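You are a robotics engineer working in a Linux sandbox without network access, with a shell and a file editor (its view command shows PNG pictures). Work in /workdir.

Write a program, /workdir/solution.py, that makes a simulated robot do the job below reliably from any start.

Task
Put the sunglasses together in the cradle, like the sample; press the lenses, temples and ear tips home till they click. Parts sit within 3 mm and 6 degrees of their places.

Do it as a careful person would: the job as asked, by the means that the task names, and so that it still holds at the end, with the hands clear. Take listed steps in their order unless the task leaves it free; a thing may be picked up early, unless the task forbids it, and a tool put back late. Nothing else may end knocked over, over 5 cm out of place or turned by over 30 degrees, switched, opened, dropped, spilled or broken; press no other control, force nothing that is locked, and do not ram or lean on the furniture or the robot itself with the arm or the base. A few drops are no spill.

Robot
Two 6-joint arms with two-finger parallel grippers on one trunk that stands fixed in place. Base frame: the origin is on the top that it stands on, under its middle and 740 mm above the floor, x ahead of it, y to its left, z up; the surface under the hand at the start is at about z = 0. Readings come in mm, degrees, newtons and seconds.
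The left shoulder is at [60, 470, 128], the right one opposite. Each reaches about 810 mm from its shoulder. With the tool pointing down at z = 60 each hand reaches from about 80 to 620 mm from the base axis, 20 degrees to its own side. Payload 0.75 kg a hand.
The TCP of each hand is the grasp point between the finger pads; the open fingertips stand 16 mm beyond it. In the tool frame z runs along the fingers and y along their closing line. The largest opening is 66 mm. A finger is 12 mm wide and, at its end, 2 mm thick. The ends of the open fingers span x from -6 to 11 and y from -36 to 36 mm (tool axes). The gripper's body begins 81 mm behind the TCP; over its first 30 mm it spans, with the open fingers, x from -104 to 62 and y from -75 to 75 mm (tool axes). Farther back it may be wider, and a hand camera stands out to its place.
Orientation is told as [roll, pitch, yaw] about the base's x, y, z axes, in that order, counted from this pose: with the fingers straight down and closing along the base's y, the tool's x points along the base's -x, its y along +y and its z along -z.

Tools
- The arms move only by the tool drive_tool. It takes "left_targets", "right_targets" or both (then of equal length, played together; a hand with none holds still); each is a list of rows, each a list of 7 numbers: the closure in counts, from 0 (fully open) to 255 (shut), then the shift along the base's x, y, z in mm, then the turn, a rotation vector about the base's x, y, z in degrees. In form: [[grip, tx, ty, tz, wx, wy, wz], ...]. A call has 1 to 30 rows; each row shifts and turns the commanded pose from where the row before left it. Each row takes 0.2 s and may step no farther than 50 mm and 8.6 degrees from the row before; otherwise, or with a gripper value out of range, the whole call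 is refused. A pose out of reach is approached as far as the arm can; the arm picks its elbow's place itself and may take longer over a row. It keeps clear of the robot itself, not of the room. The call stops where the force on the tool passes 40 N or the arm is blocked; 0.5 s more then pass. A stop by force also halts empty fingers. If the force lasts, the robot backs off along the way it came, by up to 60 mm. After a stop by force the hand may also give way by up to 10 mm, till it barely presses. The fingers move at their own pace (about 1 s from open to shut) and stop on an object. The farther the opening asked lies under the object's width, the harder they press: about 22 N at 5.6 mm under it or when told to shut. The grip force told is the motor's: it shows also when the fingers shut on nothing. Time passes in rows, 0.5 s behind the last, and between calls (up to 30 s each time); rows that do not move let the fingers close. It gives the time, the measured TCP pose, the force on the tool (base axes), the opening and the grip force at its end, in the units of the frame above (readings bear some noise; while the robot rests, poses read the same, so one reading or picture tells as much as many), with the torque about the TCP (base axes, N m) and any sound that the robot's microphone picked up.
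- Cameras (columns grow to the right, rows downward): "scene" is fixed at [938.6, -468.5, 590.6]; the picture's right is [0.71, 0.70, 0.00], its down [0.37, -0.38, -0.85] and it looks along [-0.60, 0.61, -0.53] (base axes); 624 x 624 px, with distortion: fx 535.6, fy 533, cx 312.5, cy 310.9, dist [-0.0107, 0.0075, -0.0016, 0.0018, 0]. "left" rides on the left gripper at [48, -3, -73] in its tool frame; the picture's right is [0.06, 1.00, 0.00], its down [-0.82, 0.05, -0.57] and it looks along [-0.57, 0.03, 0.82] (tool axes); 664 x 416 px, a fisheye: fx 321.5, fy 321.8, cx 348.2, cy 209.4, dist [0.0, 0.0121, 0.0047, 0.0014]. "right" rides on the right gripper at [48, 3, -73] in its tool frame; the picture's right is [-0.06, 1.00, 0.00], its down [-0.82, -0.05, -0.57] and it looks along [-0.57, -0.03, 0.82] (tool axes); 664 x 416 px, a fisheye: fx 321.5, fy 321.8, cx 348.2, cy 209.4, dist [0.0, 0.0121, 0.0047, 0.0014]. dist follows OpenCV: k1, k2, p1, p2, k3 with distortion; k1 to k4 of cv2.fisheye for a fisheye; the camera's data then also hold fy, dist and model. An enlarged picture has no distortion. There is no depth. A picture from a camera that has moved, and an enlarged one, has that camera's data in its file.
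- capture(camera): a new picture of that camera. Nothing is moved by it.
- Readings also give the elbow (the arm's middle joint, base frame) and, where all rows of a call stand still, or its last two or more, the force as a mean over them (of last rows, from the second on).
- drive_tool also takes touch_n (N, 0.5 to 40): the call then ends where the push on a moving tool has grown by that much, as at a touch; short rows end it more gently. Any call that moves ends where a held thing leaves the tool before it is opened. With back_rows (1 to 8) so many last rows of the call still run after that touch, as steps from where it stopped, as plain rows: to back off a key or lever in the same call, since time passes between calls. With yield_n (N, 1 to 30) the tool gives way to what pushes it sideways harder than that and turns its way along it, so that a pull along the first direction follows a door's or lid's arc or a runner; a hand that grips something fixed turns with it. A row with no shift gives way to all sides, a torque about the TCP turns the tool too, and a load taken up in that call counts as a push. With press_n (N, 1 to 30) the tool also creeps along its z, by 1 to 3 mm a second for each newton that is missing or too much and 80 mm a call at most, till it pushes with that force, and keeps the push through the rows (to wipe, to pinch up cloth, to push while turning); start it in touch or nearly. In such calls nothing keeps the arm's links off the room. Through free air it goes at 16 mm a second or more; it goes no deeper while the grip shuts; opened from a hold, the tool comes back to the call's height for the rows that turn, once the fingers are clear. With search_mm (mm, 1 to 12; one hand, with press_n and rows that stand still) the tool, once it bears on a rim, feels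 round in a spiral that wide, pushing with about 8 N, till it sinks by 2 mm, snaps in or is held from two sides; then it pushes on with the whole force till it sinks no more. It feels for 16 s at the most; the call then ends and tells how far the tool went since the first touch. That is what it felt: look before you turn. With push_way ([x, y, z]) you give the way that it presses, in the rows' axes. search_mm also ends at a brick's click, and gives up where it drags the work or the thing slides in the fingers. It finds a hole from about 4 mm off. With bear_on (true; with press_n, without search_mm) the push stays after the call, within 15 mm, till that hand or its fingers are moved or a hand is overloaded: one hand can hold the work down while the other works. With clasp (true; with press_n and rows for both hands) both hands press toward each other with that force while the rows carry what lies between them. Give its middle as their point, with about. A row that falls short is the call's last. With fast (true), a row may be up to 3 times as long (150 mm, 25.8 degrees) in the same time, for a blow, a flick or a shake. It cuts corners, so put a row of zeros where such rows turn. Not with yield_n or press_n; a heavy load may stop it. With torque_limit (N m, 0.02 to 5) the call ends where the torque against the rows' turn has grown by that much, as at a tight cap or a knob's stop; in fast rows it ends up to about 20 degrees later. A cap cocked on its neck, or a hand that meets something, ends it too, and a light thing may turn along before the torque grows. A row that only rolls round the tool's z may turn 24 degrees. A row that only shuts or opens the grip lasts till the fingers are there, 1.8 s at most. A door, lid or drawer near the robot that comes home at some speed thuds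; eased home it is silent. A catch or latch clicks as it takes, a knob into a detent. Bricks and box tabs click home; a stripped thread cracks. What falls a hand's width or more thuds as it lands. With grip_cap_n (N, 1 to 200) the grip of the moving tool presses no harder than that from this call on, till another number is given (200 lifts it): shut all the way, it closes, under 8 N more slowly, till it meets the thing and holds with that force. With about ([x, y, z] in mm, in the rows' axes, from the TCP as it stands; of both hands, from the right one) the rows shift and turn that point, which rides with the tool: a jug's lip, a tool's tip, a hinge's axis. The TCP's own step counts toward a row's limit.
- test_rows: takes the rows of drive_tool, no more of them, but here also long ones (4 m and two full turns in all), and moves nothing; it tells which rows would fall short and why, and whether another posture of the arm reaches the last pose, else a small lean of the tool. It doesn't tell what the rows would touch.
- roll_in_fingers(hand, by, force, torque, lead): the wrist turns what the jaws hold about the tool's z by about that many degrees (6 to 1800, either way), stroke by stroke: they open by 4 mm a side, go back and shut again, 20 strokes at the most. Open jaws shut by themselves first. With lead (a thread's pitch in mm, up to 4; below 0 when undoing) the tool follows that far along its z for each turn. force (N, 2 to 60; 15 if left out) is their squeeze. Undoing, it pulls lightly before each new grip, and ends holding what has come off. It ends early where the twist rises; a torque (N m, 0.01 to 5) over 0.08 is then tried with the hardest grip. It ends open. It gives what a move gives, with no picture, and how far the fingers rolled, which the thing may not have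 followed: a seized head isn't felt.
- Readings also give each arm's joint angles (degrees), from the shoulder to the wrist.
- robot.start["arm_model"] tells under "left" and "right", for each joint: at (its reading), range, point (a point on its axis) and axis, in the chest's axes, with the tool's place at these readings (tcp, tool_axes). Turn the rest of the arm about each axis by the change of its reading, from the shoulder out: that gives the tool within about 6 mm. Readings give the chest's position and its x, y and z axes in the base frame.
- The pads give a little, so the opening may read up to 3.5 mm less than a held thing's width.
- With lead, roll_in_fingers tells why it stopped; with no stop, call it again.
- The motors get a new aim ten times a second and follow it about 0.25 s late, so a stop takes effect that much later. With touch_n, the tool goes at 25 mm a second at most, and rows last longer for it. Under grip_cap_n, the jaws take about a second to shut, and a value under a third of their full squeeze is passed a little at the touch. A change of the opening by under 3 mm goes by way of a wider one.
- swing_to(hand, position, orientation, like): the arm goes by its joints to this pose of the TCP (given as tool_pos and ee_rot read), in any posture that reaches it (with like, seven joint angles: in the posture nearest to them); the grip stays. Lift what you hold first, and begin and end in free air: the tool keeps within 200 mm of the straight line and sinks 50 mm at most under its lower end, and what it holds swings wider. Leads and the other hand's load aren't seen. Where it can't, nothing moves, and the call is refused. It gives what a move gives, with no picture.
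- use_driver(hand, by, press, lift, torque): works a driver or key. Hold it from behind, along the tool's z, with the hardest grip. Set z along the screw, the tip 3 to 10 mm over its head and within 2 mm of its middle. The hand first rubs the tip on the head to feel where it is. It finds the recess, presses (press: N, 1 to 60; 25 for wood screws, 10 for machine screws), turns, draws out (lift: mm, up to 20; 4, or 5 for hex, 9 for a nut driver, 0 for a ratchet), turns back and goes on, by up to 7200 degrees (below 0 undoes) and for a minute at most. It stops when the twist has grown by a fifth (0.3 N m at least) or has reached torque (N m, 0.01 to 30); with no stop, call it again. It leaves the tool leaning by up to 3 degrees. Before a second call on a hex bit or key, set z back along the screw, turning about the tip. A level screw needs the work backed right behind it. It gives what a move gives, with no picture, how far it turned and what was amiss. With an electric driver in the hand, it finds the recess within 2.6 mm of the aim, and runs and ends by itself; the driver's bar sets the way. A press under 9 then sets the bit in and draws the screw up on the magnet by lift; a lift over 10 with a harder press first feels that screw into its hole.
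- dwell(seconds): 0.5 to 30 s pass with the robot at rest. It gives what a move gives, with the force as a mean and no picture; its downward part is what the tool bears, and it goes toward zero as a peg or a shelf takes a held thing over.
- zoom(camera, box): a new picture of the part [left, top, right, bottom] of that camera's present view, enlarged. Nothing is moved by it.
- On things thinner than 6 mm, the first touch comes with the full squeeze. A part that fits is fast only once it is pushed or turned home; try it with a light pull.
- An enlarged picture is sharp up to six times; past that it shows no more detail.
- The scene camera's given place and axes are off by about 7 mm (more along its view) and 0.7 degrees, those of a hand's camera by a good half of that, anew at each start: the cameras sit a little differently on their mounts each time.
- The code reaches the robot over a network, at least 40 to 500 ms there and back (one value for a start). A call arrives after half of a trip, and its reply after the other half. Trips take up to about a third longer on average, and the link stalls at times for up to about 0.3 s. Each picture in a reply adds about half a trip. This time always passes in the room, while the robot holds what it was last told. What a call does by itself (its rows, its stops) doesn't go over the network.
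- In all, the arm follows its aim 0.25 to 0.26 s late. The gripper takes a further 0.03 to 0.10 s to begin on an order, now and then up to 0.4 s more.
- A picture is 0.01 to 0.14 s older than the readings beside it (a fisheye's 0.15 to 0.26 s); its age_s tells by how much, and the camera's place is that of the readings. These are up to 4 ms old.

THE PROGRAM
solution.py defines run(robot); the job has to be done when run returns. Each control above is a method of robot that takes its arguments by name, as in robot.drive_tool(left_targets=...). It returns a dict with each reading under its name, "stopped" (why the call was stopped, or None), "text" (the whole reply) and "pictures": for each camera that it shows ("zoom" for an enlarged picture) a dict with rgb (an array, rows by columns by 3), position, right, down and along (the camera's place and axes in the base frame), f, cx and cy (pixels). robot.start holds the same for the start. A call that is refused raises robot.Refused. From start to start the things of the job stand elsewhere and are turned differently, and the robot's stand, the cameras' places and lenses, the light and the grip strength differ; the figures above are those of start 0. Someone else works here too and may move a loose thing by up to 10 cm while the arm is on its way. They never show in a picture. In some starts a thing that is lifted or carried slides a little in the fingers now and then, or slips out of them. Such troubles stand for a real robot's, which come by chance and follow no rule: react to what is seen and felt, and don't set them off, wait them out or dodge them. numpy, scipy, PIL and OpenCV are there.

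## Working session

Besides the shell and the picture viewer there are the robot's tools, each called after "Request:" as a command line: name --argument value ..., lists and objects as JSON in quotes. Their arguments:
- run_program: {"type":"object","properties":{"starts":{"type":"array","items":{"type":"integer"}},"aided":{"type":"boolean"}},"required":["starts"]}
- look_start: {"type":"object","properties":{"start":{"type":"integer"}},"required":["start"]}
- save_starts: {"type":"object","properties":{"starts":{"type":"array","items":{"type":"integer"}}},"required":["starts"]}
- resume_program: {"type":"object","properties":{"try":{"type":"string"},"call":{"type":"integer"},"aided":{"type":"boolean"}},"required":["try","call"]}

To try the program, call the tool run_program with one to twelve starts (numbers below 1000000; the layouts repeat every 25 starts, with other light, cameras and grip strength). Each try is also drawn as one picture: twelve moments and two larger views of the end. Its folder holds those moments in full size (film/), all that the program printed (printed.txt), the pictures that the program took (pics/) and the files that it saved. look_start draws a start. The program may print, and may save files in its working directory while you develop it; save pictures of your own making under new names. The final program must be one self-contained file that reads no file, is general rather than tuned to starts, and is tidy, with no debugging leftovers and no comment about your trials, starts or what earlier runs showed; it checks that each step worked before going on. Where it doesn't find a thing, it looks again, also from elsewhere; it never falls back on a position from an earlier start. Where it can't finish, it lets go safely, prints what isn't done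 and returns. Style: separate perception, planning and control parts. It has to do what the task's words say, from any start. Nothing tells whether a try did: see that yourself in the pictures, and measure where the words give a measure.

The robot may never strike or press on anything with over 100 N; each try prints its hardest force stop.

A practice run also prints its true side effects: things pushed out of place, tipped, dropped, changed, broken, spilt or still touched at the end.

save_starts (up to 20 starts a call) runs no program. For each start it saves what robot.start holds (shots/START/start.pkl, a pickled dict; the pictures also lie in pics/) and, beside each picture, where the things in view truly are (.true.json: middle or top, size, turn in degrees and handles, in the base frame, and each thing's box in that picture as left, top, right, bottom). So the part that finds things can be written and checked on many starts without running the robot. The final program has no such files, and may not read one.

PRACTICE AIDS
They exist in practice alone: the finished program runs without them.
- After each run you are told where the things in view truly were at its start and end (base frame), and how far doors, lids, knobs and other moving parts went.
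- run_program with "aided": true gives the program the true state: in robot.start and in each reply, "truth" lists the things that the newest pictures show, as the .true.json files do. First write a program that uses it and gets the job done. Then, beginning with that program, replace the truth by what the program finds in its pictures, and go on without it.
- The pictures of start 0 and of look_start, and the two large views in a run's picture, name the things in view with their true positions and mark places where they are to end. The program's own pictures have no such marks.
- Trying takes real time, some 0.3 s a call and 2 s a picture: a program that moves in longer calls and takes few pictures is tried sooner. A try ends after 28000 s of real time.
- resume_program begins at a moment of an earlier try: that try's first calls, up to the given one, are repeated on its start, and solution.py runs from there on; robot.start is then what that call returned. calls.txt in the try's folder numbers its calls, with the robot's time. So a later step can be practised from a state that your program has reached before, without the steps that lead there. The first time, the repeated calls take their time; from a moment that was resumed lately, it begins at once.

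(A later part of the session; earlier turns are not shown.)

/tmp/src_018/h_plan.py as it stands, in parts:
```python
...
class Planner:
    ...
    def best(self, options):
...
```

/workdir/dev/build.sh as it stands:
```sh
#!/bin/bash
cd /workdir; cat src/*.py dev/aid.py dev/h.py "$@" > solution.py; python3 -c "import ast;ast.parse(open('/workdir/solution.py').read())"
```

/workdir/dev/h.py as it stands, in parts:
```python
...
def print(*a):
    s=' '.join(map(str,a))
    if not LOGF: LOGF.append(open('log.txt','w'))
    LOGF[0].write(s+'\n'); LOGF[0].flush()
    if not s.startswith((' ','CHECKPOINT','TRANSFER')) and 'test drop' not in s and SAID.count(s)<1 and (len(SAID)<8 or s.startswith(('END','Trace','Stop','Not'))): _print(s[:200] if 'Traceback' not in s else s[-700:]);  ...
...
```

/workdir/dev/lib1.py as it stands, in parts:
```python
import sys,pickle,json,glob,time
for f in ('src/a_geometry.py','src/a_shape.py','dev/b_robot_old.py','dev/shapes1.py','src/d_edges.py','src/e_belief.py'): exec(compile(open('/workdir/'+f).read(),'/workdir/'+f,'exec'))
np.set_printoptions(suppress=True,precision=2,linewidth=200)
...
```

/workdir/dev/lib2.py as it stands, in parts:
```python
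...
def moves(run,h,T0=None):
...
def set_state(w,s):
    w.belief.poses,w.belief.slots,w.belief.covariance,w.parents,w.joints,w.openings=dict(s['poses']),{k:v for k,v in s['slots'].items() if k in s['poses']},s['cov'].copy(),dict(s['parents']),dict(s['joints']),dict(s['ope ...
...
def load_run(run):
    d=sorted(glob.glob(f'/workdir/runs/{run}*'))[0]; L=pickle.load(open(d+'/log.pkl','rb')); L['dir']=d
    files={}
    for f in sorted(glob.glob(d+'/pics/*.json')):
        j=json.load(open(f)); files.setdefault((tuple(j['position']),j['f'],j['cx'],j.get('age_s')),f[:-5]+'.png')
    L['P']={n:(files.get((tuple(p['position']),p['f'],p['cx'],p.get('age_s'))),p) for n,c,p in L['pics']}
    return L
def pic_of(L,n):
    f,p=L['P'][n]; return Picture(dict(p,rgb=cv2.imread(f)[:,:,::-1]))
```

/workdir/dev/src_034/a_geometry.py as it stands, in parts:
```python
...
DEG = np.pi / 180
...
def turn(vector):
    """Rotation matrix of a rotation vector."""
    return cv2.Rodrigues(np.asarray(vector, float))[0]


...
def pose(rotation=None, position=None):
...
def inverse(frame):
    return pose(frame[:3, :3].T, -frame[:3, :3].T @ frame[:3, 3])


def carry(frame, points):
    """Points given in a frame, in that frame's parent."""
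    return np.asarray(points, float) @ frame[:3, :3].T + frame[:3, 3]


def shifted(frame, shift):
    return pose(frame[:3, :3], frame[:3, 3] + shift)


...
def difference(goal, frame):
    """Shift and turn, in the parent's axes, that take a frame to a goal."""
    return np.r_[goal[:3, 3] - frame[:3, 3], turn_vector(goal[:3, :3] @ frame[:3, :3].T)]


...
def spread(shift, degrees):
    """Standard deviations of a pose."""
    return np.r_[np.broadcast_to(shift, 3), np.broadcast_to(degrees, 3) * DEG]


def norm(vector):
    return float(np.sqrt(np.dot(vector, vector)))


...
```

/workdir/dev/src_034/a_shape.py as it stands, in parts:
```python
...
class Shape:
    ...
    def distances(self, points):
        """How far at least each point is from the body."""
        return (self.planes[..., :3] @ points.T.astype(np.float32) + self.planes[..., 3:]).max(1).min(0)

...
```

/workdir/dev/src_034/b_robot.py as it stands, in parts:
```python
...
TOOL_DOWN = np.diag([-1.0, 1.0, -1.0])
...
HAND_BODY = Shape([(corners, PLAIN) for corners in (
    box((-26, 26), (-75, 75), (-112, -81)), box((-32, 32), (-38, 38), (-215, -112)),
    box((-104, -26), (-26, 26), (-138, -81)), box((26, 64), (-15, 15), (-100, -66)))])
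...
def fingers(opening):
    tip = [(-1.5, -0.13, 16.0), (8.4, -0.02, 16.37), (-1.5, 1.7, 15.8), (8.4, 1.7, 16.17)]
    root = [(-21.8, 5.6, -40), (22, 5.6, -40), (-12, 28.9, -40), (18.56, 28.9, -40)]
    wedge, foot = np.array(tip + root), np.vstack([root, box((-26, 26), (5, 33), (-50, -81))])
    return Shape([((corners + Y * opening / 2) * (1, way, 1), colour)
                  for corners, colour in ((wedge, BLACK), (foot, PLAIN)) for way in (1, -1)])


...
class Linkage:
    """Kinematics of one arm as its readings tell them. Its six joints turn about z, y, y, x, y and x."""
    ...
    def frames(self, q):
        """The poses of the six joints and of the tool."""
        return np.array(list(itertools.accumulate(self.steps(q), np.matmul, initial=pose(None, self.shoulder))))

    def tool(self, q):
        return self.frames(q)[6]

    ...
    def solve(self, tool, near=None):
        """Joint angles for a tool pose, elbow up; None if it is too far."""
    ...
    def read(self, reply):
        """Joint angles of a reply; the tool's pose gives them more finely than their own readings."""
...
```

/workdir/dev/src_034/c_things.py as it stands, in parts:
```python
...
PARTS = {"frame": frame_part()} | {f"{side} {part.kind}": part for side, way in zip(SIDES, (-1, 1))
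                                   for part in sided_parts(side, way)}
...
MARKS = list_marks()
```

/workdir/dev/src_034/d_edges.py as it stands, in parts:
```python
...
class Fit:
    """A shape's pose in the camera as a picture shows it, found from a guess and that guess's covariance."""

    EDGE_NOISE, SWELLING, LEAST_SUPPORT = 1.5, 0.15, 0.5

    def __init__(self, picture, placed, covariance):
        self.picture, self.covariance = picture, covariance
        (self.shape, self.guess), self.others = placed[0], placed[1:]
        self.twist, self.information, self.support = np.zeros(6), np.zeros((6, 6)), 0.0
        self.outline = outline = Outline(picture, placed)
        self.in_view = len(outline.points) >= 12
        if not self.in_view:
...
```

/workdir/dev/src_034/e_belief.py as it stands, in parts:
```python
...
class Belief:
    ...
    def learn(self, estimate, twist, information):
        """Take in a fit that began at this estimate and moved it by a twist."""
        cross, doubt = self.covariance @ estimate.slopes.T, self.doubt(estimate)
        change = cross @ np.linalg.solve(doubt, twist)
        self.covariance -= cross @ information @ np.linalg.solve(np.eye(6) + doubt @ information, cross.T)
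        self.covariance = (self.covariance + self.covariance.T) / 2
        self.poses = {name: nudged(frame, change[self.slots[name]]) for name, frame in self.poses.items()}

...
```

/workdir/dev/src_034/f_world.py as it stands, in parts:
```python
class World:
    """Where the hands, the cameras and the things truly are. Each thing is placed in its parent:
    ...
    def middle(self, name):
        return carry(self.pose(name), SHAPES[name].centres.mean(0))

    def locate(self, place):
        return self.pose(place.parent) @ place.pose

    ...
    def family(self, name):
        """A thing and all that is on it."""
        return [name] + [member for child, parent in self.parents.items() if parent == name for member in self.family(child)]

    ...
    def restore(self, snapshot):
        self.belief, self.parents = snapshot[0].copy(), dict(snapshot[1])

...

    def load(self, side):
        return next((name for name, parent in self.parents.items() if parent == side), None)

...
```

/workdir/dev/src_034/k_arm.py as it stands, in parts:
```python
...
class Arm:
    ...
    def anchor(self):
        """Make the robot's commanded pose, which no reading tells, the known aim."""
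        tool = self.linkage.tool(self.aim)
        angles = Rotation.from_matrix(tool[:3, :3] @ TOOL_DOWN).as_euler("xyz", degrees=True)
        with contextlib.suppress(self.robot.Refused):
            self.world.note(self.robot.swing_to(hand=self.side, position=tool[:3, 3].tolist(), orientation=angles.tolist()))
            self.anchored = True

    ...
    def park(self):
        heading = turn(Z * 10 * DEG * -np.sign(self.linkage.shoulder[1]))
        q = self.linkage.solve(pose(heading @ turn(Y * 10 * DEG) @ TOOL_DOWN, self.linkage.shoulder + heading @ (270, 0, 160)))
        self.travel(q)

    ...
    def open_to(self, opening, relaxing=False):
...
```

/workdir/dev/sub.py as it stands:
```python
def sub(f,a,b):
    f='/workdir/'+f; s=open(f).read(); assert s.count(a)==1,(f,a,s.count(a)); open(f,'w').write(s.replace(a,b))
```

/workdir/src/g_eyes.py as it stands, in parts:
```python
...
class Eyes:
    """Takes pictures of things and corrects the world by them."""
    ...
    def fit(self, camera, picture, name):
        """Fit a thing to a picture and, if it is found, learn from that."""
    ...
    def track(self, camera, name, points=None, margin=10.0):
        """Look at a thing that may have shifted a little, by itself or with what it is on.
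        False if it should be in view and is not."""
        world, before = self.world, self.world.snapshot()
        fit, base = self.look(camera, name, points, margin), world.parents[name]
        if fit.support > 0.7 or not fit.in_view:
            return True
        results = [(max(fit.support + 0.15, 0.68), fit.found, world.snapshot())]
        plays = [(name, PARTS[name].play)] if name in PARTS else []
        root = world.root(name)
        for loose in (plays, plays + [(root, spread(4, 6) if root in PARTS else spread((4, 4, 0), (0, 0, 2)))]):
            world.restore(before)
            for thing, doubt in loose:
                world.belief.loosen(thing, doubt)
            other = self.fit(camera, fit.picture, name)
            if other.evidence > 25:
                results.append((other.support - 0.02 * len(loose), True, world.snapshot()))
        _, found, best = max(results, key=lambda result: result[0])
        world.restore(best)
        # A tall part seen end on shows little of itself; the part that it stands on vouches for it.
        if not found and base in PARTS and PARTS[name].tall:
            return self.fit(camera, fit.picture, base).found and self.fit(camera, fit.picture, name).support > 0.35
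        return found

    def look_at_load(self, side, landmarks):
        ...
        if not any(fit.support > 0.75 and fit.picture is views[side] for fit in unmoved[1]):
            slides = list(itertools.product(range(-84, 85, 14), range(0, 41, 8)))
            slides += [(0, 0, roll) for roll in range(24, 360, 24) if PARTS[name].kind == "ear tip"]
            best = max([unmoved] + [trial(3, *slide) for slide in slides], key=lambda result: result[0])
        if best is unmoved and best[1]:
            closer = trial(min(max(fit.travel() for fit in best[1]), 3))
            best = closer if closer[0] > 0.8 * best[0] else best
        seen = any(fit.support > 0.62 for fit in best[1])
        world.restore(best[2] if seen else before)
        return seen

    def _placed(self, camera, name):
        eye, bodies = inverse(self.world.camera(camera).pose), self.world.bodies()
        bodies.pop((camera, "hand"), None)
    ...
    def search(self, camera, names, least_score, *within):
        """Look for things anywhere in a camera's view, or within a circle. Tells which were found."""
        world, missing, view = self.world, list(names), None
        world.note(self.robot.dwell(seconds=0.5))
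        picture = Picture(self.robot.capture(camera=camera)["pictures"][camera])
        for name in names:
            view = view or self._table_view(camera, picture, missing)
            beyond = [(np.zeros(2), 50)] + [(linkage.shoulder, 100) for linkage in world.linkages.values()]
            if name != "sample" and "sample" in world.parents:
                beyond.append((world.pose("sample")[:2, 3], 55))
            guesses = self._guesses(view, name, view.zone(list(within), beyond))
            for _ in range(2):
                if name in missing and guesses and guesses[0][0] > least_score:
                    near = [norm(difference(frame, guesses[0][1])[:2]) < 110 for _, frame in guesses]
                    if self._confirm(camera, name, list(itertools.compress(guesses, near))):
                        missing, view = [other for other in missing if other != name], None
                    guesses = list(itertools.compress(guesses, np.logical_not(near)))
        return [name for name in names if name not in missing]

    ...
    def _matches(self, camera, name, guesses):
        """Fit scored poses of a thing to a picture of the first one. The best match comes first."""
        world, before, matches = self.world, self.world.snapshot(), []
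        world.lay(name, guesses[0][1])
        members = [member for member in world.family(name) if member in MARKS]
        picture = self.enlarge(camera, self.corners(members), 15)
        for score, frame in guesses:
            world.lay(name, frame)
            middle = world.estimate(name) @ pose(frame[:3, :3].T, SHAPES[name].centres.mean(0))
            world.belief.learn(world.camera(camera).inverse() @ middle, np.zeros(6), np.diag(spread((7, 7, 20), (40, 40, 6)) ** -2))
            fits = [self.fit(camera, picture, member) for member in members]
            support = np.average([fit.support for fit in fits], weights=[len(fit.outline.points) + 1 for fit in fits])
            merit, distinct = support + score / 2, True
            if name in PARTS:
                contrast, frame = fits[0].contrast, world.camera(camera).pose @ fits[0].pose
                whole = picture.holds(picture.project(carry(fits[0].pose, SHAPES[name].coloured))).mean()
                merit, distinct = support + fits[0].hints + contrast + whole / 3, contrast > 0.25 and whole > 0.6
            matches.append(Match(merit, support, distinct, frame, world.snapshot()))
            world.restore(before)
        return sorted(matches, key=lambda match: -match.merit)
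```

```bash
cd /workdir; cat > dev/t11.py <<'E'
exec(open('/workdir/dev/lib2.py').read())
# replay the first confirmations of trays / cradle / frame
for d in sorted(sum((glob.glob('/workdir/runs/'+a) for a in sys.argv[1:]),[])):
  L=load_run(d.split('/')[-1]); out=[]
  for l in open(d+'/log.txt'):
    if l.startswith('CHECK'): break
    m=re.match(r'\s+\[(\d+)\] \w confirm (lens tray|temple tray|cradle|frame) True .*\[(.*)\]',l)
    if not m: continue
    n,name=int(m[1]),m[2]; w=World(L['start']); spot=np.array(m[3].split(),float)
    S=[s for s in L['studies'] if s.get('search') and s['n']<n][-1]; set_state(w,[s for s in L['studies'] if s['n']==n][0]['prior']); cam=S['camera']
    for k in w.family(name): w.parents.pop(k)
    f,p=L['P'][S['n']]; pic=pic_of(L,n)
    class R:
        start=L['start']
        def dwell(seconds): return None
        def capture(camera): return dict(pictures={camera:dict(p,rgb=cv2.imread(f)[:,:,::-1])})
    w.note=lambda r:None
    e=Eyes(R,w); e.enlarge=lambda *a:pic
    ok=e.search(cam,[name],0.5,(spot,40))
    if ok:
        F=[e.fit(cam,pic,k) for k in w.family(name) if k in MARKS]
        ds=min(norm((w.middle(k)-w.pose('sample')[:3,3])[:2]) for k in w.family(name)) if 'sample' in w.parents else -1
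        out.append(f'{name[0]} '+'+'.join(f'{f.evidence:.0f}' for f in F)+f' d{ds:.0f}')
    else: out.append(f'{name[0]} REJECTED')
  print(d[-3:],' | '.join(out),flush=True)
E
(python3 dev/t11.py '034*' > /tmp/a.txt &  python3 dev/t11.py '035*' > /tmp/b.txt; wait); cat /tmp/a.txt /tmp/b.txt
```

```text
150 t 41+49+42+49 d275 | c 176 d319 | l 41+37 d415 | f 183 d408
151 l 26+34 d400 | c 130 d378 | t 26+34+23+31 d309 | f 182 d366
152 t 26+31+25+28 d-1 | c 189 d-1 | l 41+36 d423 | f 158 d416
153 f 266 d371 | c 173 d196 | l 41+36 d429 | t 78+49+46+44 d220
154 t 64+54+51+53 d417 | f 154 d240 | c 166 d208 | l 32+30 d303
155 t 53+50+67+52 d447 | c 183 d392 | l 28+30 d299 | f 144 d291
156 f 201 d372 | t 62+52+46+43 d279 | c 207 d258 | l 55+49 d464
157 t 61+52+58+53 d452 | f 189 d175 | c 194 d341 | l 35+29 d289
158 t 61+48+71+50 d-1 | c 154 d-1 | f 105 d377 | l 25+27 d277
159 t 57+27+33+14 d346 | c 164 d198 | f 219 d481 | l 54+55 d446
160 t 6+43+18+43 d214 | c 206 d279 | l 29+33 d432 | f 156 d471
161 t 64+52+57+56 d246 | l 26+27 d498 | f 151 d438 | c 177 d302
162 t 34+49+19+44 d474 | c 179 d401 | l 35+30 d349 | f 191 d205
163 t 60+49+46+53 d279 | l 37+29 d474 | f 182 d425 | c 185 d357
164 l 26+28 d306 | t 40+46+28+45 d422 | f 53 d375 | c 169 d243
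165 t 56+54+58+55 d307 | c 167 d194 | l 36+35 d388 | f 194 d337
166 c 216 d377 | l 32+21 d286 | t 18+39+11+41 d433 | f 148 d290
167 f 146 d428 | c 181 d230 | t 74+49+57+15 d306 | l 59+48 d443
168 f 169 d-1 | l 36+29 d-1 | c 134 d-1 | t 6+41+15+36 d333
169 f 205 d391 | t 60+52+51+53 d256 | l 38+35 d420 | c 151 d269
170 l 37+37 d326 | c 117 d308 | f 169 d499 | t 28+37+23+31 d296
171 l 6+0 d46 | t 65+55+53+54 d187 | c 172 d328 | f 204 d429
172 l 34+29 d440 | c 126 d404 | t 41+43+34+38 d324 | f 174 d236
173 c 142 d254 | t 44+0+20+0 d370 | f 139 d475 | l 40+56 d449
```

```bash
cd /workdir; python3 - <<'E'
import sys; sys.path.insert(0,'dev')
from sub import sub
sub('src/d_edges.py','EDGE_NOISE, SWELLING, LEAST_SUPPORT = 1.5, 0.15, 0.5','EDGE_NOISE, SWELLING, LEAST_SUPPORT, LEAST_EVIDENCE = 1.5, 0.15, 0.5, 25')
sub('src/g_eyes.py','other.evidence > 25','other.evidence > Fit.LEAST_EVIDENCE')
sub('src/g_eyes.py','''            merit, distinct = support + score / 2, True
''','''            merit = support + score / 2
            distinct = sum(fit.evidence for fit in fits) > Fit.LEAST_EVIDENCE and not any(map(world.on_sample, members))
''')
sub('src/g_eyes.py','''                merit, distinct = support + fits[0].hints + contrast + whole / 3, contrast > 0.25 and whole > 0.6
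''','''                merit = support + fits[0].hints + contrast + whole / 3
                distinct = distinct and contrast > 0.25 and whole > 0.6
''')
sub('src/g_eyes.py','''                beyond.append((world.pose("sample")[:2, 3], 55))''','''                beyond.append((world.pose("sample")[:2, 3], SAMPLE_RADIUS * (2 if name.endswith("tray") else 1)))''')
sub('src/g_eyes.py','''        world.restore(best[2] if seen else before)
        return seen
''','''        world.restore(best[2] if seen else before)
        if PARTS[name].kind == "temple":
            world.square_up(name)
        return seen
''')
sub('src/f_world.py','''    def locate(self, place):''','''    def on_sample(self, name):
        return "sample" in self.parents and norm(self.middle(name)[:2] - self.pose("sample")[:2, 3]) < SAMPLE_RADIUS

    def locate(self, place):''')
sub('src/f_world.py','''    def load(self, side):''','''    def square_up(self, name):
        """Take in that the fingers' pads turn a held bar square to them, which pictures show less well."""
        x, y = self.belief.poses[name][1, :2]
        skew = (np.arctan2(y, x) + np.pi / 4) % (np.pi / 2) - np.pi / 4
        doubt, noise = self.belief.doubt(self.belief[name])[5], (0.5 * DEG) ** 2
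        if abs(skew) < 12 * DEG:
            self.belief.learn(self.belief[name], doubt * skew / (doubt[5] + noise), np.diag(np.eye(6)[5] / noise))

    def load(self, side):''')
E
sed -n 1,12p src/c_things.py
```

```text
# ======================================================================================
# Models: the things of the job. In each, x runs to the glasses' right, y to the brow and z up.
# ======================================================================================

RIM_CORNERS = np.array([(49.67, 10.41), (19.74, 9.42), (28.93, -8.40), (45.10, -6.85)])
LENS_MIDDLE, LENS_THICKNESS = np.array([35.0, 1.0, 2.1]), 4.8
LENS_TURNED_OVER = pose(turn(X * np.pi), Z * LENS_THICKNESS)
SOCKET, SOCKET_DEPTH = np.array([68.43, 11.26, 12.9]), 7.3
PIN_FOOT, PIN_LENGTH = np.array([-3.0, 0.0, 84.95]), 17.2
CRADLE_HEIGHT, SAMPLE_HEIGHT = 14.0, 30.0
```

```bash
cd /workdir; sed -i 's/^CRADLE_HEIGHT, SAMPLE_HEIGHT = 14.0, 30.0/CRADLE_HEIGHT, SAMPLE_HEIGHT, SAMPLE_RADIUS = 14.0, 30.0, 55.0/' src/c_things.py; python3 dev/t11.py 035_start171 035_start173; grep -B12 -A8 "heard: pop" runs/035_start163/log.txt | cut -c1-130; for s in 167 173; do grep -B7 -A4 "right arm stopped" runs/035_start$s/log.txt | cut -c1-400; grep "TRANSFER.*ear" runs/035_start$s/log.txt; done
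```

```text
171 l REJECTED | t 65+55+53+54 d187 | c 172 d328 | f 204 d429
173 c 142 d254 | t 44+0+20+0 d370 | f 139 d475 | l 40+56 d449
     settle [ 4.19  1.19 -3.85]
     settle [ 0.7   0.45 -0.1 ]
   crept [ 0.4 -0.2 -0.1]
   width 9.2
  [295] l sees left ear tip 0.99 n145 [ 0.01 -0.41  0.13] [-0.  -0.7 -0.7] tr 0.89
  [300] l load left ear tip True 0.76/0.97 | 0.97 0.91 | 0.97 0.89 6 [ 0.17  0.   -0.02] [0.2 0.3 0. ] 9.2 sd 0.3
  [302] l sees left temple 0.94 n103 [-0.48 -0.16  0.18] [-0.   0.2 -0.5] tr 0.39
  [305] l sees left temple 0.99 n134 [-0.21  0.33  0.17] [ 0.1  0.2 -0.3] tr 0.16
     settle [ 1.57 -0.03 -1.04]
     settle [ 1.32  0.24 -1.1 ]
     settle [ 0.4  -0.45  0.38]
   lower (0, 0) [-0.62  0.58 12.6 ]
  [309] EXTRA ['heard: pop'] None
   press 2 [ 1.06 -0.21  6.13]
  [310] EXTRA ['heard: snap, snap'] None
   press 4 [0.4  0.94 0.06]
  [314] s sees left ear tip 0.99 n99 [-0.61 -1.01 -0.65] [-0.   0.2  0.6] tr 0.60
  [316] l sees left ear tip 0.95 n204 [ 0.55 -0.24 -0.07] [ 0.1 -0.2 -0.3] tr 0.49
END mounted 7 clicks 7 pops 1 calls 317 real 643 cpu 24
  [251] r sees right temple 1.00 n190 [-0.45  0.05  0.54] [-0.1  0.1  0.3] tr 0.34
CHECKPOINT  251 t 348.8
TRANSFER right ear tip right 10 27 2.72 right temple move
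  [255] r sees right ear tip 0.99 n166 [ 0.65  0.12 -0.36] [-0.2 -0.1 -0.3] tr 0.59
  [259] r sees right ear tip 0.94 n217 [ 0.04 -0.28 -0.1 ] [-0.1 -0.  -0.4] tr 0.20
     settle [ -3.71  -3.44 -10.55]
  [260] EXTRA ["right hand out of reach, approached as far as the arm can: row 1 (row 1: the arm would meet the robot's body; short by 12.0 mm and 0.0 degrees)"] None
right ear tip: the right arm stopped: out of reach
CHECKPOINT  264 t 371.4
TRANSFER right ear tip right 10 27 4.79 right temple move
  [269] r sees right ear tip 1.00 n167 [ 0.01 -0.14 -0.21] [-0.1 -0.   0.1] tr 0.14
  [273] r sees right ear tip 0.95 n217 [ 0.13  0.07 -0.19] [ 0.  -0.  -0.1] tr 0.21
     settle [-3.51 -3.46 -8.83]
  [274] EXTRA ["right hand out of reach, approached as far as the arm can: row 1 (row 1: the arm would meet the robot's body; short by 10.0 mm and 0.0 degrees)"] None
right ear tip: the right arm stopped: out of reach
CHECKPOINT  278 t 391.4
TRANSFER right ear tip right 10 -18 5.16 right temple move
  [284] r sees right ear tip 1.00 n147 [-0.32 -0.23  0.29] [0.  0.1 0.3] tr 0.34
  [286] EXTRA ["right hand out of reach, approached as far as the arm can: row 4 (row 4: the arm would meet the robot's body; short by 10.0 mm and 0.0 degrees)"] None
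right ear tip: the right arm stopped: out of reach
CHECKPOINT  290 t 416.0
TRANSFER right ear tip right 10 -45 5.94 right temple move
  [295] r sees right ear tip 0.73 n163 [ 0.34 -0.65 -0.16] [ 0.2 -0.2  0.1] tr 0.81
  [299] r sees right ear tip 0.77 n243 [-0.11 -0.09 -0.11] [0.1 0.2 0.2] tr 0.17
TRANSFER right ear tip right 10 27 2.72 right temple move
TRANSFER right ear tip right 10 27 4.79 right temple move
TRANSFER right ear tip right 10 -18 5.16 right temple move
TRANSFER right ear tip right 10 -45 5.94 right temple move
TRANSFER left ear tip right 10 0 2.37 left temple move
  [275] r sees left temple 0.90 n128 [-0.5   0.09  0.1 ] [-0.2 -0.   0.8] tr 0.73
CHECKPOINT  275 t 330.0
TRANSFER right ear tip right 10 18 2.26 right temple move
  [279] r sees right ear tip 1.00 n146 [ 1.49  0.82 -0.48] [ 0.1 -0.1  0.3] tr 1.46
  [283] r sees right ear tip 0.99 n213 [-0.05  0.23 -0.17] [-0.   0.1  0.1] tr 0.14
     settle [ 2.37 -2.25 -8.25]
  [284] EXTRA ["right hand out of reach, approached as far as the arm can: row 1 (row 1: the arm would meet the robot's body; short by 5.0 mm and 0.0 degrees)"] None
right ear tip: the right arm stopped: out of reach
CHECKPOINT  288 t 350.9
TRANSFER right ear tip right 10 -9 3.9 right temple move
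  [294] r sees right ear tip 0.99 n148 [-0.01 -0.53  0.27] [-0.1  0.  -0.2] tr 0.55
  [296] EXTRA ["right hand out of reach, approached as far as the arm can: row 4 (row 4: the arm would meet the robot's body; short by 3.0 mm and 0.0 degrees)"] None
right ear tip: the right arm stopped: out of reach
CHECKPOINT  300 t 371.9
TRANSFER right ear tip right 10 18 4.37 right temple move
  [305] r sees right ear tip 1.00 n155 [ 0.1   0.29 -0.36] [0. 0. 0.] tr 0.09
  [309] r sees right ear tip 1.00 n218 [-0.04  0.2  -0.13] [-0.   0.1  0. ] tr 0.13
     settle [ 0.26 -0.2  -9.09]
  [310] EXTRA ["right hand out of reach, approached as far as the arm can: row 1 (row 1: the arm would meet the robot's body; short by 8.0 mm and 0.0 degrees)"] None
right ear tip: the right arm stopped: out of reach
CHECKPOINT  314 t 396.2
TRANSFER right ear tip right 10 -9 5.91 right temple move
  [320] r sees right ear tip 0.99 n145 [-0.17 -0.51  0.33] [-0.1  0.1 -0. ] tr 0.56
  [324] r sees right ear tip 0.97 n211 [ 0.11 -0.24  0.05] [-0.1  0.1 -0. ] tr 0.26
     settle [-0.93  0.33 -8.9 ]
  [325] EXTRA ["right hand out of reach, approached as far as the arm can: row 1 (row 1: the arm would meet the robot's body; short by 7.0 mm and 0.0 degrees)"] None
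right ear tip: the right arm stopped: out of reach
CHECKPOINT  329 t 422.6
TRANSFER right ear tip right 10 18 6.43 right temple move
  [334] r sees right ear tip 1.00 n156 [ 0.17  0.41 -0.27] [ 0.1 -0.   0. ] tr 0.25
  [338] r sees right ear tip 1.00 n218 [-0.06  0.15 -0.09] [-0.   0.1  0. ] tr 0.11
     settle [  2.89   1.32 -10.67]
  [339] EXTRA ["right hand out of reach, approached as far as the arm can: row 1 (row 1: the arm would meet the robot's body; short by 10.0 mm and 0.0 degrees)"] None
right ear tip: the right arm stopped: out of reach
CHECKPOINT  343 t 448.2
TRANSFER right ear tip right 10 -45 6.67 right temple move
  [348] r sees right ear tip 0.88 n170 [ 0.72 -0.12  0.03] [-0.2 -0.2 -0. ] tr 0.69
  [352] r sees right ear tip 0.90 n252 [ 0.1   0.08 -0.49] [-0.   0.1  0.1] tr 0.15
TRANSFER right ear tip right 10 18 2.26 right temple move
TRANSFER right ear tip right 10 -9 3.9 right temple move
TRANSFER right ear tip right 10 18 4.37 right temple move
TRANSFER right ear tip right 10 -9 5.91 right temple move
TRANSFER right ear tip right 10 18 6.43 right temple move
TRANSFER right ear tip right 10 -45 6.67 right temple move
TRANSFER left ear tip right 10 0 2.91 left temple move
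```

```bash
cd /workdir; cat src/b_robot.py; grep -c "would meet the robot" runs/*/log.txt | grep -v ":0"
```

```text
# ======================================================================================
# Models: the robot.
# ======================================================================================

SIDES = ("left", "right")
OTHER_SIDE = {"left": "right", "right": "left"}
UPPER_ARM = np.array([59.55, 0.0, 300.0])
FOREARM, HAND_LENGTH = 300.0, 199.7
TOOL_DOWN = np.diag([-1.0, 1.0, -1.0])
FULL_OPENING = 66.0
HAND_CAMERA = np.array([48.0, 0.0, -73.0])
CAMERA_SLANT = 26.0  # degrees between the fingers and the camera's line of sight to their tips
FINGERTIP, FINGERTIP_HALF_WIDTH = np.array([3.5, 0.0, 16.15]), 5.0
HAND_BODY = Shape([(corners, PLAIN) for corners in (
    box((-26, 26), (-75, 75), (-112, -81)), box((-32, 32), (-38, 38), (-215, -112)),
    box((-104, -26), (-26, 26), (-138, -81)), box((26, 64), (-15, 15), (-100, -66)))])
FOREARM_BODY = Shape([(box((-FOREARM, 20), (-35, 35), (-25, 25)), PLAIN)])
MAST_BALLS = np.array([(-0.3 * max(z - 70, 0), 0, z, np.interp(z, (55, 110), (55, 26))) for z in range(15, 640, 20)])


@functools.cache
def fingers(opening):
    tip = [(-1.5, -0.13, 16.0), (8.4, -0.02, 16.37), (-1.5, 1.7, 15.8), (8.4, 1.7, 16.17)]
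    root = [(-21.8, 5.6, -40), (22, 5.6, -40), (-12, 28.9, -40), (18.56, 28.9, -40)]
    wedge, foot = np.array(tip + root), np.vstack([root, box((-26, 26), (5, 33), (-50, -81))])
    return Shape([((corners + Y * opening / 2) * (1, way, 1), colour)
                  for corners, colour in ((wedge, BLACK), (foot, PLAIN)) for way in (1, -1)])


JAWS = Shape([(fingers(FULL_OPENING).points[:16], PLAIN)])


class Linkage:
    """Kinematics of one arm as its readings tell them. Its six joints turn about z, y, y, x, y and x."""

    AXES = np.array([Z, Y, Y, X, Y, X])
    STRAIGHT_AHEAD = np.array([0, 0, np.pi / 2, 0, 0, 0])
    LINKS = [pose(), pose(None, UPPER_ARM), pose(None, X * FOREARM), pose(), pose(),
             pose(turn(Y * np.pi / 2), X * HAND_LENGTH)]

    def __init__(self, start, side):
        model, used = start["arm_model"][side], [0, 1, 3, 4, 5, 6]
        self.side = side
        self.shoulder = np.array(model["point"][1]) + Z * round(start["chest position"][2])
        self.signs = np.where(self.AXES[:, 1] == 1, 1, np.sign(model["axis"][0][2]))
        self.limits = np.sort(np.array(model["range"])[used] * self.signs[:, None], 1) * DEG

    def steps(self, q):
        """From each joint to the next, and from the last to the tool."""
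        return [pose(turn(axis * angle)) @ link for axis, angle, link in zip(self.AXES, q - self.STRAIGHT_AHEAD, self.LINKS)]

    def frames(self, q):
        """The poses of the six joints and of the tool."""
        return np.array(list(itertools.accumulate(self.steps(q), np.matmul, initial=pose(None, self.shoulder))))

    def tool(self, q):
        return self.frames(q)[6]

    def jacobian(self, q, point=(0, 0, 0)):
        """Shift of a point given in the tool's frame, and the tool's turn, for each joint's radian."""
        frames = self.frames(q)
        spin = np.einsum("jab,jb->ja", frames[:6, :3, :3], self.AXES)
        return np.vstack([np.cross(spin, carry(frames[6], point) - frames[:6, :3, 3]).T, spin.T])

    def solve(self, tool, near=None):
        """Joint angles for a tool pose, elbow up; None if it is too far."""
        reach = tool[:3, 3] - tool[:3, 2] * HAND_LENGTH - self.shoulder
        span, upper = norm(reach), norm(UPPER_ARM)
        if not 50 < span < upper + FOREARM:
            return None
        lean = np.arctan2(np.hypot(reach[0], reach[1]), reach[2])
        waist = np.arctan2(reach[1], reach[0])
        lift = lean - np.arccos((span ** 2 + upper ** 2 - FOREARM ** 2) / (2 * span * upper))
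        lift -= np.arctan2(UPPER_ARM[0], UPPER_ARM[2])
        slope = lean + np.arccos((span ** 2 + FOREARM ** 2 - upper ** 2) / (2 * span * FOREARM))
        wrist = (turn(Z * waist) @ turn(Y * (slope - np.pi / 2))).T @ tool[:3, :3] @ self.LINKS[5][:3, :3].T
        q = np.array([waist, lift, slope - lift, np.arctan2(wrist[1, 0], -wrist[2, 0]),
                      np.arccos(np.clip(wrist[0, 0], -1, 1)), np.arctan2(wrist[0, 1], wrist[0, 2])])
        return q if near is None else near + wrapped(q - near)

    def read(self, reply):
        """Joint angles of a reply; the tool's pose gives them more finely than their own readings."""
        rotation = Rotation.from_euler("xyz", reply[self.side + "_ee_rot"], degrees=True).as_matrix()
        tool = pose(rotation @ TOOL_DOWN, reply[self.side + "_tool_pos"])
        q = np.delete(reply[self.side + "_joint angles"], 2) * DEG * self.signs
        weights = np.r_[np.full(3, 1 / 0.06), np.full(9, 1 / (0.04 * DEG))]
        system = np.vstack([self.jacobian(q), np.eye(6)]) * weights[:, None]
        return q + np.linalg.lstsq(system, np.r_[difference(tool, self.tool(q)), np.zeros(6)] * weights)[0]


runs/022_start121/log.txt:2
runs/022_start123/log.txt:3
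runs/028_start148/log.txt:3
runs/035_start167/log.txt:3
runs/035_start173/log.txt:5
```

```bash
cd /workdir; cat > dev/sc.py <<'E'
exec(open('/workdir/dev/lib2.py').read())
def info(K,q):
    T=K.tool(q); J=K.frames(q)[:,:3,3]
    own=np.c_[np.vstack([J[0]-np.outer((128,83,33),Z),np.linspace(J[1],J[2],7)[:5]]),(98,84,66,56,48,42,36,30)]
    loc=carry(inverse(T),own[:,:3]); R=turn(-Z*q[0])
    return f'q{(q/DEG).round()} r{norm((T[:3,3]-K.shoulder)[:2]):.0f} z{T[2,3]:.0f} x{(R@T[:3,0]).round(1)} z{(R@T[:3,2]).round(2)} hand{(HAND_BODY.distances(loc)-own[:,3]).round()} fing{(fingers(27).distances(loc)-own[:,3]).min():.0f}'
for run in sys.argv[1:]:
    L=pickle.load(open(f'/workdir/runs/{run}/log.pkl','rb')); K=Linkage(L['start'],'right')
    N=[int(m) for m in re.findall(r'\[(\d+)\] EXTRA.*would meet',open(f'/workdir/runs/{run}/log.txt').read())]
    K,M=moves(run,'right')
    for n,k,a,qa,q,r,T in M:
        if n in N: print(run[-3:],n,'FAIL',info(K,q))
    best=min((m for m in M if m[0]>max(N,default=0) and m[3] is not None and m[6][2,3]<60),key=lambda m:norm((m[6][:3,3]-K.shoulder*(1,1,0))))
    print(run[-3:],best[0],'ok  ',info(K,best[3]))
E
python3 dev/sc.py 022_start121 022_start123 028_start148 035_start167 035_start173
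```

```text
121 898 FAIL q[ 10. -11.  90.  -0. 110.  -0.] r266 z291 x[-1.  -0.   0.2] z[-0.16 -0.01 -0.99] hand[299. 268. 237. 215. 172. 145. 159. 173.] fing187
121 909 FAIL q[ 10. -11.  90.  -0. 110.  -0.] r266 z291 x[-1.  -0.   0.2] z[-0.16 -0.01 -0.99] hand[299. 268. 237. 215. 172. 145. 159. 173.] fing187Traceback (most recent call last):
  File "/workdir/dev/sc.py", line 13, in <module>
    best=min((m for m in M if m[0]>max(N,default=0) and m[3] is not None and m[6][2,3]<60),key=lambda m:norm((m[6][:3,3]-K.shoulder*(1,1,0))))
ValueError: min() iterable argument is empty
```

```bash
cd /workdir; python3 dev/sc.py 022_start123 028_start148 035_start167 035_start173; ls dev; grep -l test_rows dev/*.py
```

```text
123 298 FAIL q[122. -18. 148. -14.  66. 150.] r149 z52 x[ 0.7  0.6 -0.3] z[-0.26 -0.23 -0.94] hand[44. 23.  4. 25. 49. 58. 67. 75.] fing17
123 310 FAIL q[117. -25. 150.  -9.  63. -38.] r149 z59 x[-0.7 -0.7  0.2] z[-0.13 -0.14 -0.98] hand[ 41.  21.   3.  19.  40.  64.  88. 110.] fing14
123 324 FAIL q[123. -19. 148. -14.  67. 150.] r147 z55 x[ 0.8  0.6 -0.3] z[-0.26 -0.22 -0.94] hand[47. 21.  5. 24. 48. 57. 66. 75.] fing19
123 325 ok   q[122. -18. 149. -15.  65. 150.] r148 z48 x[ 0.7  0.6 -0.3] z[-0.26 -0.23 -0.94] hand[39. 23.  3. 25. 48. 57. 65. 74.] fing15
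148 288 FAIL q[122. -19. 148. -14.  68. 150.] r147 z56 x[ 0.7  0.6 -0.3] z[-0.27 -0.22 -0.94] hand[48. 22.  6. 22. 47. 58. 68. 77.] fing19
148 303 FAIL q[117. -26. 150.  -9.  65. -38.] r147 z64 x[-0.7 -0.7  0.2] z[-0.13 -0.15 -0.98] hand[ 45.  21.  -1.  15.  40.  62.  88. 106.] fing14
148 317 FAIL q[122. -18. 148. -14.  67. 150.] r148 z53 x[ 0.7  0.6 -0.4] z[-0.27 -0.23 -0.94] hand[45. 23.  3. 24. 48. 58. 67. 76.] fing18
148 318 ok   q[122. -17. 149. -15.  65. 150.] r148 z47 x[ 0.7  0.6 -0.3] z[-0.26 -0.23 -0.94] hand[39. 23.  3. 25. 48. 57. 65. 74.] fing15
167 260 FAIL q[  75.  -14.  146.   15.   74. -159.] r134 z59 x[ 0.8 -0.4 -0.5] z[-0.42  0.25 -0.87] hand[58. 33. 22. 20. 28. 34. 50. 83.] fing12
167 274 FAIL q[  75.  -14.  146.   15.   74. -159.] r134 z57 x[ 0.8 -0.4 -0.5] z[-0.42  0.26 -0.87] hand[57. 32. 21. 22. 30. 36. 49. 81.] fing13
167 286 FAIL q[ 79. -22. 148.  12.  71.  27.] r136 z65 x[-0.8  0.5  0.3] z[-0.29  0.19 -0.94] hand[ 59.  31.  17.  24.  43.  54.  80. 110.] fing9
167 287 ok   q[ 80. -21. 150.  13.  68.  27.] r133 z53 x[-0.8  0.5  0.3] z[-0.28  0.2  -0.94] hand[ 45.  17.   3.  16.  44.  54.  76. 106.] fing4
173 284 FAIL q[122. -18. 148. -14.  67. 150.] r149 z53 x[ 0.7  0.6 -0.3] z[-0.27 -0.22 -0.94] hand[45. 23.  3. 25. 49. 58. 67. 76.] fing18
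173 296 FAIL q[117. -27. 149.  -9.  66. -38.] r146 z67 x[-0.7 -0.7  0.2] z[-0.14 -0.14 -0.98] hand[ 50.  20.   4.  15.  40.  62.  88. 108.] fing15
173 310 FAIL q[122. -19. 148. -14.  68. 150.] r147 z55 x[ 0.7  0.6 -0.3] z[-0.27 -0.22 -0.94] hand[47. 22.  5. 22. 47. 59. 68. 77.] fing19
173 325 FAIL q[117. -26. 150.  -9.  65. -38.] r147 z62 x[-0.7 -0.7  0.2] z[-0.14 -0.14 -0.98] hand[ 45.  21.  -1.  15.  41.  62.  87. 107.] fing14
173 339 FAIL q[123. -19. 147. -14.  68. 151.] r147 z57 x[ 0.8  0.5 -0.3] z[-0.27 -0.22 -0.94] hand[49. 21.  7. 23. 46. 55. 64. 73.] fing21
173 340 ok   q[121. -17. 149. -15.  64. 151.] r148 z45 x[ 0.7  0.6 -0.3] z[-0.26 -0.23 -0.94] hand[37. 23.  5. 26. 48. 57. 65. 73.] fing14
after.sh
aid.py
b_robot_old.py
ba.py
build.sh
ctl0.py
d_edges_old.py
drop.py
e1.py
e2.py
e3.py
explib.py
f1.py
f2.py
f3.py
f4.py
f5.py
fitlib.py
h.py
kin.py
lib1.py
lib2.py
mont.py
p1.pkl
p1.py
p2.pkl
p2.py
p3.py
p4.py
p5.py
p6.py
p7.py
p8.py
plot.py
s1.py
sc.py
shapes0.py
shapes1.py
src_022
src_023
src_027
src_031
src_034
sub.py
t1.py
t10.py
t10b.py
t11.py
t12.py
t13.py
t14.py
t15.py
t2.py
t3.py
t4.py
t5.py
t6.py
t7.py
t8.py
t9.py
tw.py
x1.py
x2.py
x3.py
x30.py
xlib.py
dev/x3.py
```

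```bash
cd /workdir; cat > dev/x4.py <<'E'
def main(j):
    arm=j.arms['right']; arm.aim[1]-=4*DEG; arm.anchor(); arm.park(); K=arm.linkage; T0=K.tool(arm.aim); out=[]
    for op,waist in ((27,0),(27,100),(66,0)):
      arm.open_to(op)
      for z,lean,roll in itertools.product((20,45,80,130) if (op,waist)==(27,0) else (45,),(-15,0,15,30,45,60),(0,45,90,135,180)):
        H=turn(Z*waist*DEG); R=H@turn(Y*lean*DEG)@turn(Z*roll*DEG)@TOOL_DOWN
        Ts=[T0]+[pose(R,K.shoulder*(1,1,0)+H@(r,0,z)) for r in np.arange(250,250-30*6,-6)]
        rows=[[arm.closure,*(difference(b,a)/spread(1,1)).tolist()] for a,b in itertools.pairwise(Ts)]
        t=j.robot.r.test_rows(right_targets=rows)['text']; out.append((op,waist,z,lean,roll,Ts[1:],t))
    pickle.dump(out,open('map.pkl','wb'))
E
dev/build.sh dev/x4.py
```

```text
(no output)
```

Request:
run_program --starts '[0]' --aided true

```text
start 0: the program ran to its end; ended at 54 s after 184 calls; force stops 0; side effects: none; picture: runs/036_start0/film.png
truly, at the start (base frame, mm): frame cradle middle [418.0, 111.0, 11.0], turned -135.0 degrees; sunglasses frame middle [240.0, -226.0, 20.0], turned -94.0 degrees; left tinted lens middle [354.0, -172.0, 19.0], turned 116.0 degrees; right tinted lens middle [392.0, -252.0, 19.0], turned 116.0 degrees; left temple middle [333.0, 305.0, 62.0], turned 87.0 degrees; right temple middle [337.0, 383.0, 62.0], turned 87.0 degrees; ear tip middle [425.0, 299.0, 41.0], turned 87.0 degrees; ear tip middle [430.0, 379.0, 41.0], turned 87.0 degrees; job tray middle [380.0, 342.0, 14.0], turned 87.0 degrees; mounted sample middle [93.0, 150.0, 90.0], turned 97.0 degrees; job tray middle [333.0, -232.0, 8.0], turned 116.0 degrees
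truly, at the end (base frame, mm): frame cradle middle [418.0, 111.0, 11.0], turned -135.0 degrees; sunglasses frame middle [240.0, -226.0, 20.0], turned -94.0 degrees; left tinted lens middle [354.0, -172.0, 19.0], turned 116.0 degrees; right tinted lens middle [392.0, -252.0, 19.0], turned 116.0 degrees; left temple middle [333.0, 305.0, 62.0], turned 87.0 degrees; right temple middle [337.0, 383.0, 62.0], turned 87.0 degrees; ear tip middle [425.0, 299.0, 41.0], turned 87.0 degrees; ear tip middle [430.0, 379.0, 41.0], turned 87.0 degrees; job tray middle [380.0, 342.0, 14.0], turned 87.0 degrees; job tray middle [333.0, -232.0, 8.0], turned 116.0 degrees; mounted sample middle [93.0, 150.0, 90.0], turned 97.0 degrees
END mounted 0 clicks 0 pops 0 calls 4 real 112 cpu 1
```

```bash
cd /workdir; cat > dev/sc2.py <<'E'
exec(open('/workdir/dev/lib2.py').read())
M=pickle.load(open('/workdir/runs/036_start0/map.pkl','rb')); K=Linkage(pickle.load(open('/workdir/shots/0/start.pkl','rb')),'right')
print(M[40][-1][:700]); print(K.limits/DEG)
D={}
for op,waist,z,lean,roll,Ts,t in M:
    m=re.search(r'\(row (\d+): ([^;]*)',t)
    if not m: s='  -'
    else:
        k=int(m[1])-1; q=K.solve(Ts[k]); s=f'{250-6*k:3d}{"B" if "body" in m[2] else "o"}({q[2]/DEG:.0f},{q[4]/DEG:.0f})'
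    D.setdefault((op,waist,z,lean),[]).append(s)
for k,v in D.items(): print(k,*v)
E
python3 dev/sc2.py
```

```text
right hand would fall short: row 23, 24, 25, 26, 27, 28, 29, 30 (row 23: the arm would meet the robot's body; short by 6.0 mm and 0.0 degrees; no clear posture reaches the last pose from here)
[[-175.  175.]
 [-104.   70.]
 [   2.  178.]
 [-175.  175.]
 [-105.  126.]
 [-175.  175.]]
(27, 0, 20, -15) 184B(161,31) 184B(161,31) 202B(158,29) 190B(160,30) 250o(150,28)
(27, 0, 20, 0) 136B(160,48) 148B(158,47) 148B(158,47) 148B(158,47) 250o(139,45)
(27, 0, 20, 15) 118B(155,58) 136B(151,58) 130B(153,58) 136B(151,58) 250o(129,61)
(27, 0, 20, 30) 112B(148,67) 124B(146,67) 124B(146,67) 124B(146,67) 250o(119,76)
(27, 0, 20, 45) 112B(141,76) 118B(140,77) 124B(139,77) 118B(140,77) 250o(110,90)
(27, 0, 20, 60) 112B(135,85) 118B(134,86) 118B(134,86) 118B(134,86) 250o(103,103)
(27, 0, 45, -15) 142B(164,47) 160B(162,43) 160B(162,43) 160B(162,43) 250o(147,35)
(27, 0, 45, 0) 130B(158,57) 142B(156,55) 142B(156,55) 148B(155,55) 250o(137,51)
(27, 0, 45, 15) 118B(152,66) 130B(150,65) 130B(150,65) 136B(149,65) 250o(127,66)
(27, 0, 45, 30) 124B(144,74) 124B(144,74) 124B(144,74) 124B(144,74) 250o(118,80)
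(27, 0, 45, 45) 124B(138,83) 124B(138,83) 124B(138,83) 124B(138,83) 250o(110,94)
(27, 0, 45, 60) 124B(132,92) 124B(132,92) 124B(132,92) 124B(132,92) 250o(103,106)
(27, 0, 80, -15) 124B(160,62) 130B(160,60) 136B(159,59) 136B(159,59) 250o(143,44)
(27, 0, 80, 0) 118B(154,69) 124B(154,68) 130B(153,67) 130B(153,67) 250o(134,59)
(27, 0, 80, 15) 118B(148,76) 124B(147,75) 124B(147,75) 124B(147,75) 250o(124,73)
(27, 0, 80, 30) 124B(141,83) 124B(141,83) 124B(141,83) 124B(141,83) 250o(116,87)
(27, 0, 80, 45) 124B(136,91) 124B(136,91) 124B(136,91) 124B(136,91) 250o(108,99)
(27, 0, 80, 60) 124B(132,99) 124B(132,99) 124B(132,99) 124B(132,99) 250o(102,111)
(27, 0, 130, -15)   -   -   -   - 250o(137,56)
(27, 0, 130, 0)   -   -   -   - 250o(127,70)
(27, 0, 130, 15)   -   -   -   - 250o(119,83)
(27, 0, 130, 30)   -   -   -   - 250o(111,96)
(27, 0, 130, 45)   -   -   -   - 250o(104,108)
(27, 0, 130, 60)   -   -   -   - 250o(99,119)
(27, 100, 45, -15) 148B(163,45) 166B(161,42) 250o(147,35) 250o(147,35) 250o(147,35)
(27, 100, 45, 0) 130B(158,57) 154B(154,54) 250o(137,51) 250o(137,51) 250o(137,51)
(27, 100, 45, 15) 118B(152,66) 136B(149,65) 136B(149,65) 250o(127,66) 250o(127,66)
(27, 100, 45, 30) 124B(144,74) 130B(143,74) 130B(143,74) 250o(118,80) 250o(118,80)
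(27, 100, 45, 45) 124B(138,83) 130B(137,83) 130B(137,83) 250o(110,94) 250o(110,94)
(27, 100, 45, 60) 124B(132,92) 130B(131,92) 130B(131,92) 250o(103,106) 250o(103,106)
(66, 0, 45, -15) 142B(164,47) 178B(159,40) 178B(159,40) 178B(159,40) 250o(147,35)
(66, 0, 45, 0) 124B(159,58) 160B(153,54) 166B(152,53) 160B(153,54) 250o(137,51)
(66, 0, 45, 15) 118B(152,66) 142B(148,65) 148B(147,65) 148B(147,65) 250o(127,66)
(66, 0, 45, 30) 124B(144,74) 142B(141,74) 142B(141,74) 136B(142,74) 250o(118,80)
(66, 0, 45, 45) 124B(138,83) 136B(135,84) 142B(134,84) 136B(135,84) 250o(110,94)
(66, 0, 45, 60) 124B(132,92) 136B(130,93) 136B(130,93) 136B(130,93) 250o(103,106)
```

```bash
cd /workdir; cat > dev/sc3.py <<'E'
exec(open('/workdir/dev/lib2.py').read())
M=pickle.load(open('/workdir/runs/036_start0/map.pkl','rb')); K=Linkage(pickle.load(open('/workdir/shots/0/start.pkl','rb')),'right')
B=[]
for op,waist,z,lean,roll,Ts,t in M:
    m=re.search(r'\(row (\d+): ([^;]*)',t)
    if m and 'body' in m[2] and lean>=0: k=int(m[1])-1; B.append((f'w{waist}o{op}',op,shifted(Ts[k],(Ts[k-1]-Ts[k])[:3,3]/2)))
for run in '022_start123 028_start148 035_start167 035_start173'.split():
    N=[int(m) for m in re.findall(r'\[(\d+)\] EXTRA.*would meet',open(f'/workdir/runs/{run}/log.txt').read())]
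    K,Mv=moves(run,'right')
    B+=[('r'+str(int(run[-3:])%25),27,K.tool(q)) for n,k,a,qa,q,r,T in Mv if n in N]
G=np.array([b[0] for b in B])
for zs in ((0,),(0,45),(0,45,70),(0,45,95),(45,),(60,),(30,)):
  for dx in (0,-15,-30):
    C=K.shoulder*(1,1,0)+np.outer(zs,Z)+X*dx
    d=np.array([fingers(op).distances(carry(inverse(T),C)).min() for _,op,T in B])
    print(zs,dx,f'{d.mean():.0f} sd {d.std():.1f} max {d.max():.0f}',*[f'{g}:{d[G==g].min():.0f}-{d[G==g].max():.0f}' for g in sorted(set(G))])
E
python3 dev/sc3.py
```

```text
(0,) 0 109 sd 14.9 max 136 r17:110-111 r23:120-125 w0o27:74-132 w0o66:92-136 w100o27:78-127
(0,) -15 117 sd 15.8 max 145 r17:99-100 r23:119-127 w0o27:81-144 w0o66:102-145 w100o27:80-124
(0,) -30 125 sd 18.6 max 159 r17:88-89 r23:123-125 w0o27:91-157 w0o66:113-159 w100o27:88-122
(0, 45) 0 96 sd 11.8 max 120 r17:93-103 r23:100-112 w0o27:66-117 w0o66:83-120 w100o27:73-117
(0, 45) -15 104 sd 12.8 max 131 r17:95-100 r23:102-107 w0o27:78-131 w0o66:94-130 w100o27:80-114
(0, 45) -30 113 sd 16.0 max 146 r17:88-89 r23:106-108 w0o27:88-146 w0o66:105-141 w100o27:82-111
(0, 45, 70) 0 92 sd 10.4 max 111 r17:89-103 r23:90-102 w0o27:66-111 w0o66:83-107 w100o27:73-111
(0, 45, 70) -15 100 sd 11.9 max 125 r17:95-100 r23:92-96 w0o27:78-125 w0o66:93-122 w100o27:78-108
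(0, 45, 70) -30 109 sd 15.1 max 140 r17:88-89 r23:96-99 w0o27:88-140 w0o66:102-137 w100o27:82-105
(0, 45, 95) 0 89 sd 9.5 max 108 r17:91-95 r23:80-87 w0o27:66-108 w0o66:83-107 w100o27:73-108
(0, 45, 95) -15 97 sd 11.7 max 123 r17:95-100 r23:81-87 w0o27:78-123 w0o66:94-122 w100o27:73-104
(0, 45, 95) -30 106 sd 15.2 max 138 r17:88-89 r23:85-90 w0o27:88-138 w0o66:105-137 w100o27:75-101
(45,) 0 99 sd 11.1 max 121 r17:93-103 r23:100-112 w0o27:66-117 w0o66:83-121 w100o27:73-117
(45,) -15 107 sd 12.5 max 133 r17:95-103 r23:102-107 w0o27:78-131 w0o66:94-133 w100o27:82-114
(45,) -30 116 sd 16.0 max 146 r17:92-92 r23:106-108 w0o27:88-146 w0o66:105-144 w100o27:82-111
(60,) 0 98 sd 10.5 max 114 r17:88-104 r23:93-108 w0o27:75-114 w0o66:84-113 w100o27:81-114
(60,) -15 106 sd 12.5 max 128 r17:96-104 r23:96-100 w0o27:79-128 w0o66:96-128 w100o27:78-111
(60,) -30 115 sd 16.1 max 142 r17:93-94 r23:100-103 w0o27:87-142 w0o66:106-142 w100o27:80-108
(30,) 0 101 sd 12.4 max 123 r17:99-103 r23:107-112 w0o27:74-120 w0o66:85-123 w100o27:78-120
(30,) -15 109 sd 13.7 max 136 r17:93-102 r23:108-114 w0o27:80-135 w0o66:93-136 w100o27:76-117
(30,) -30 118 sd 16.9 max 149 r17:90-91 r23:111-114 w0o27:87-149 w0o66:100-148 w100o27:83-114
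```

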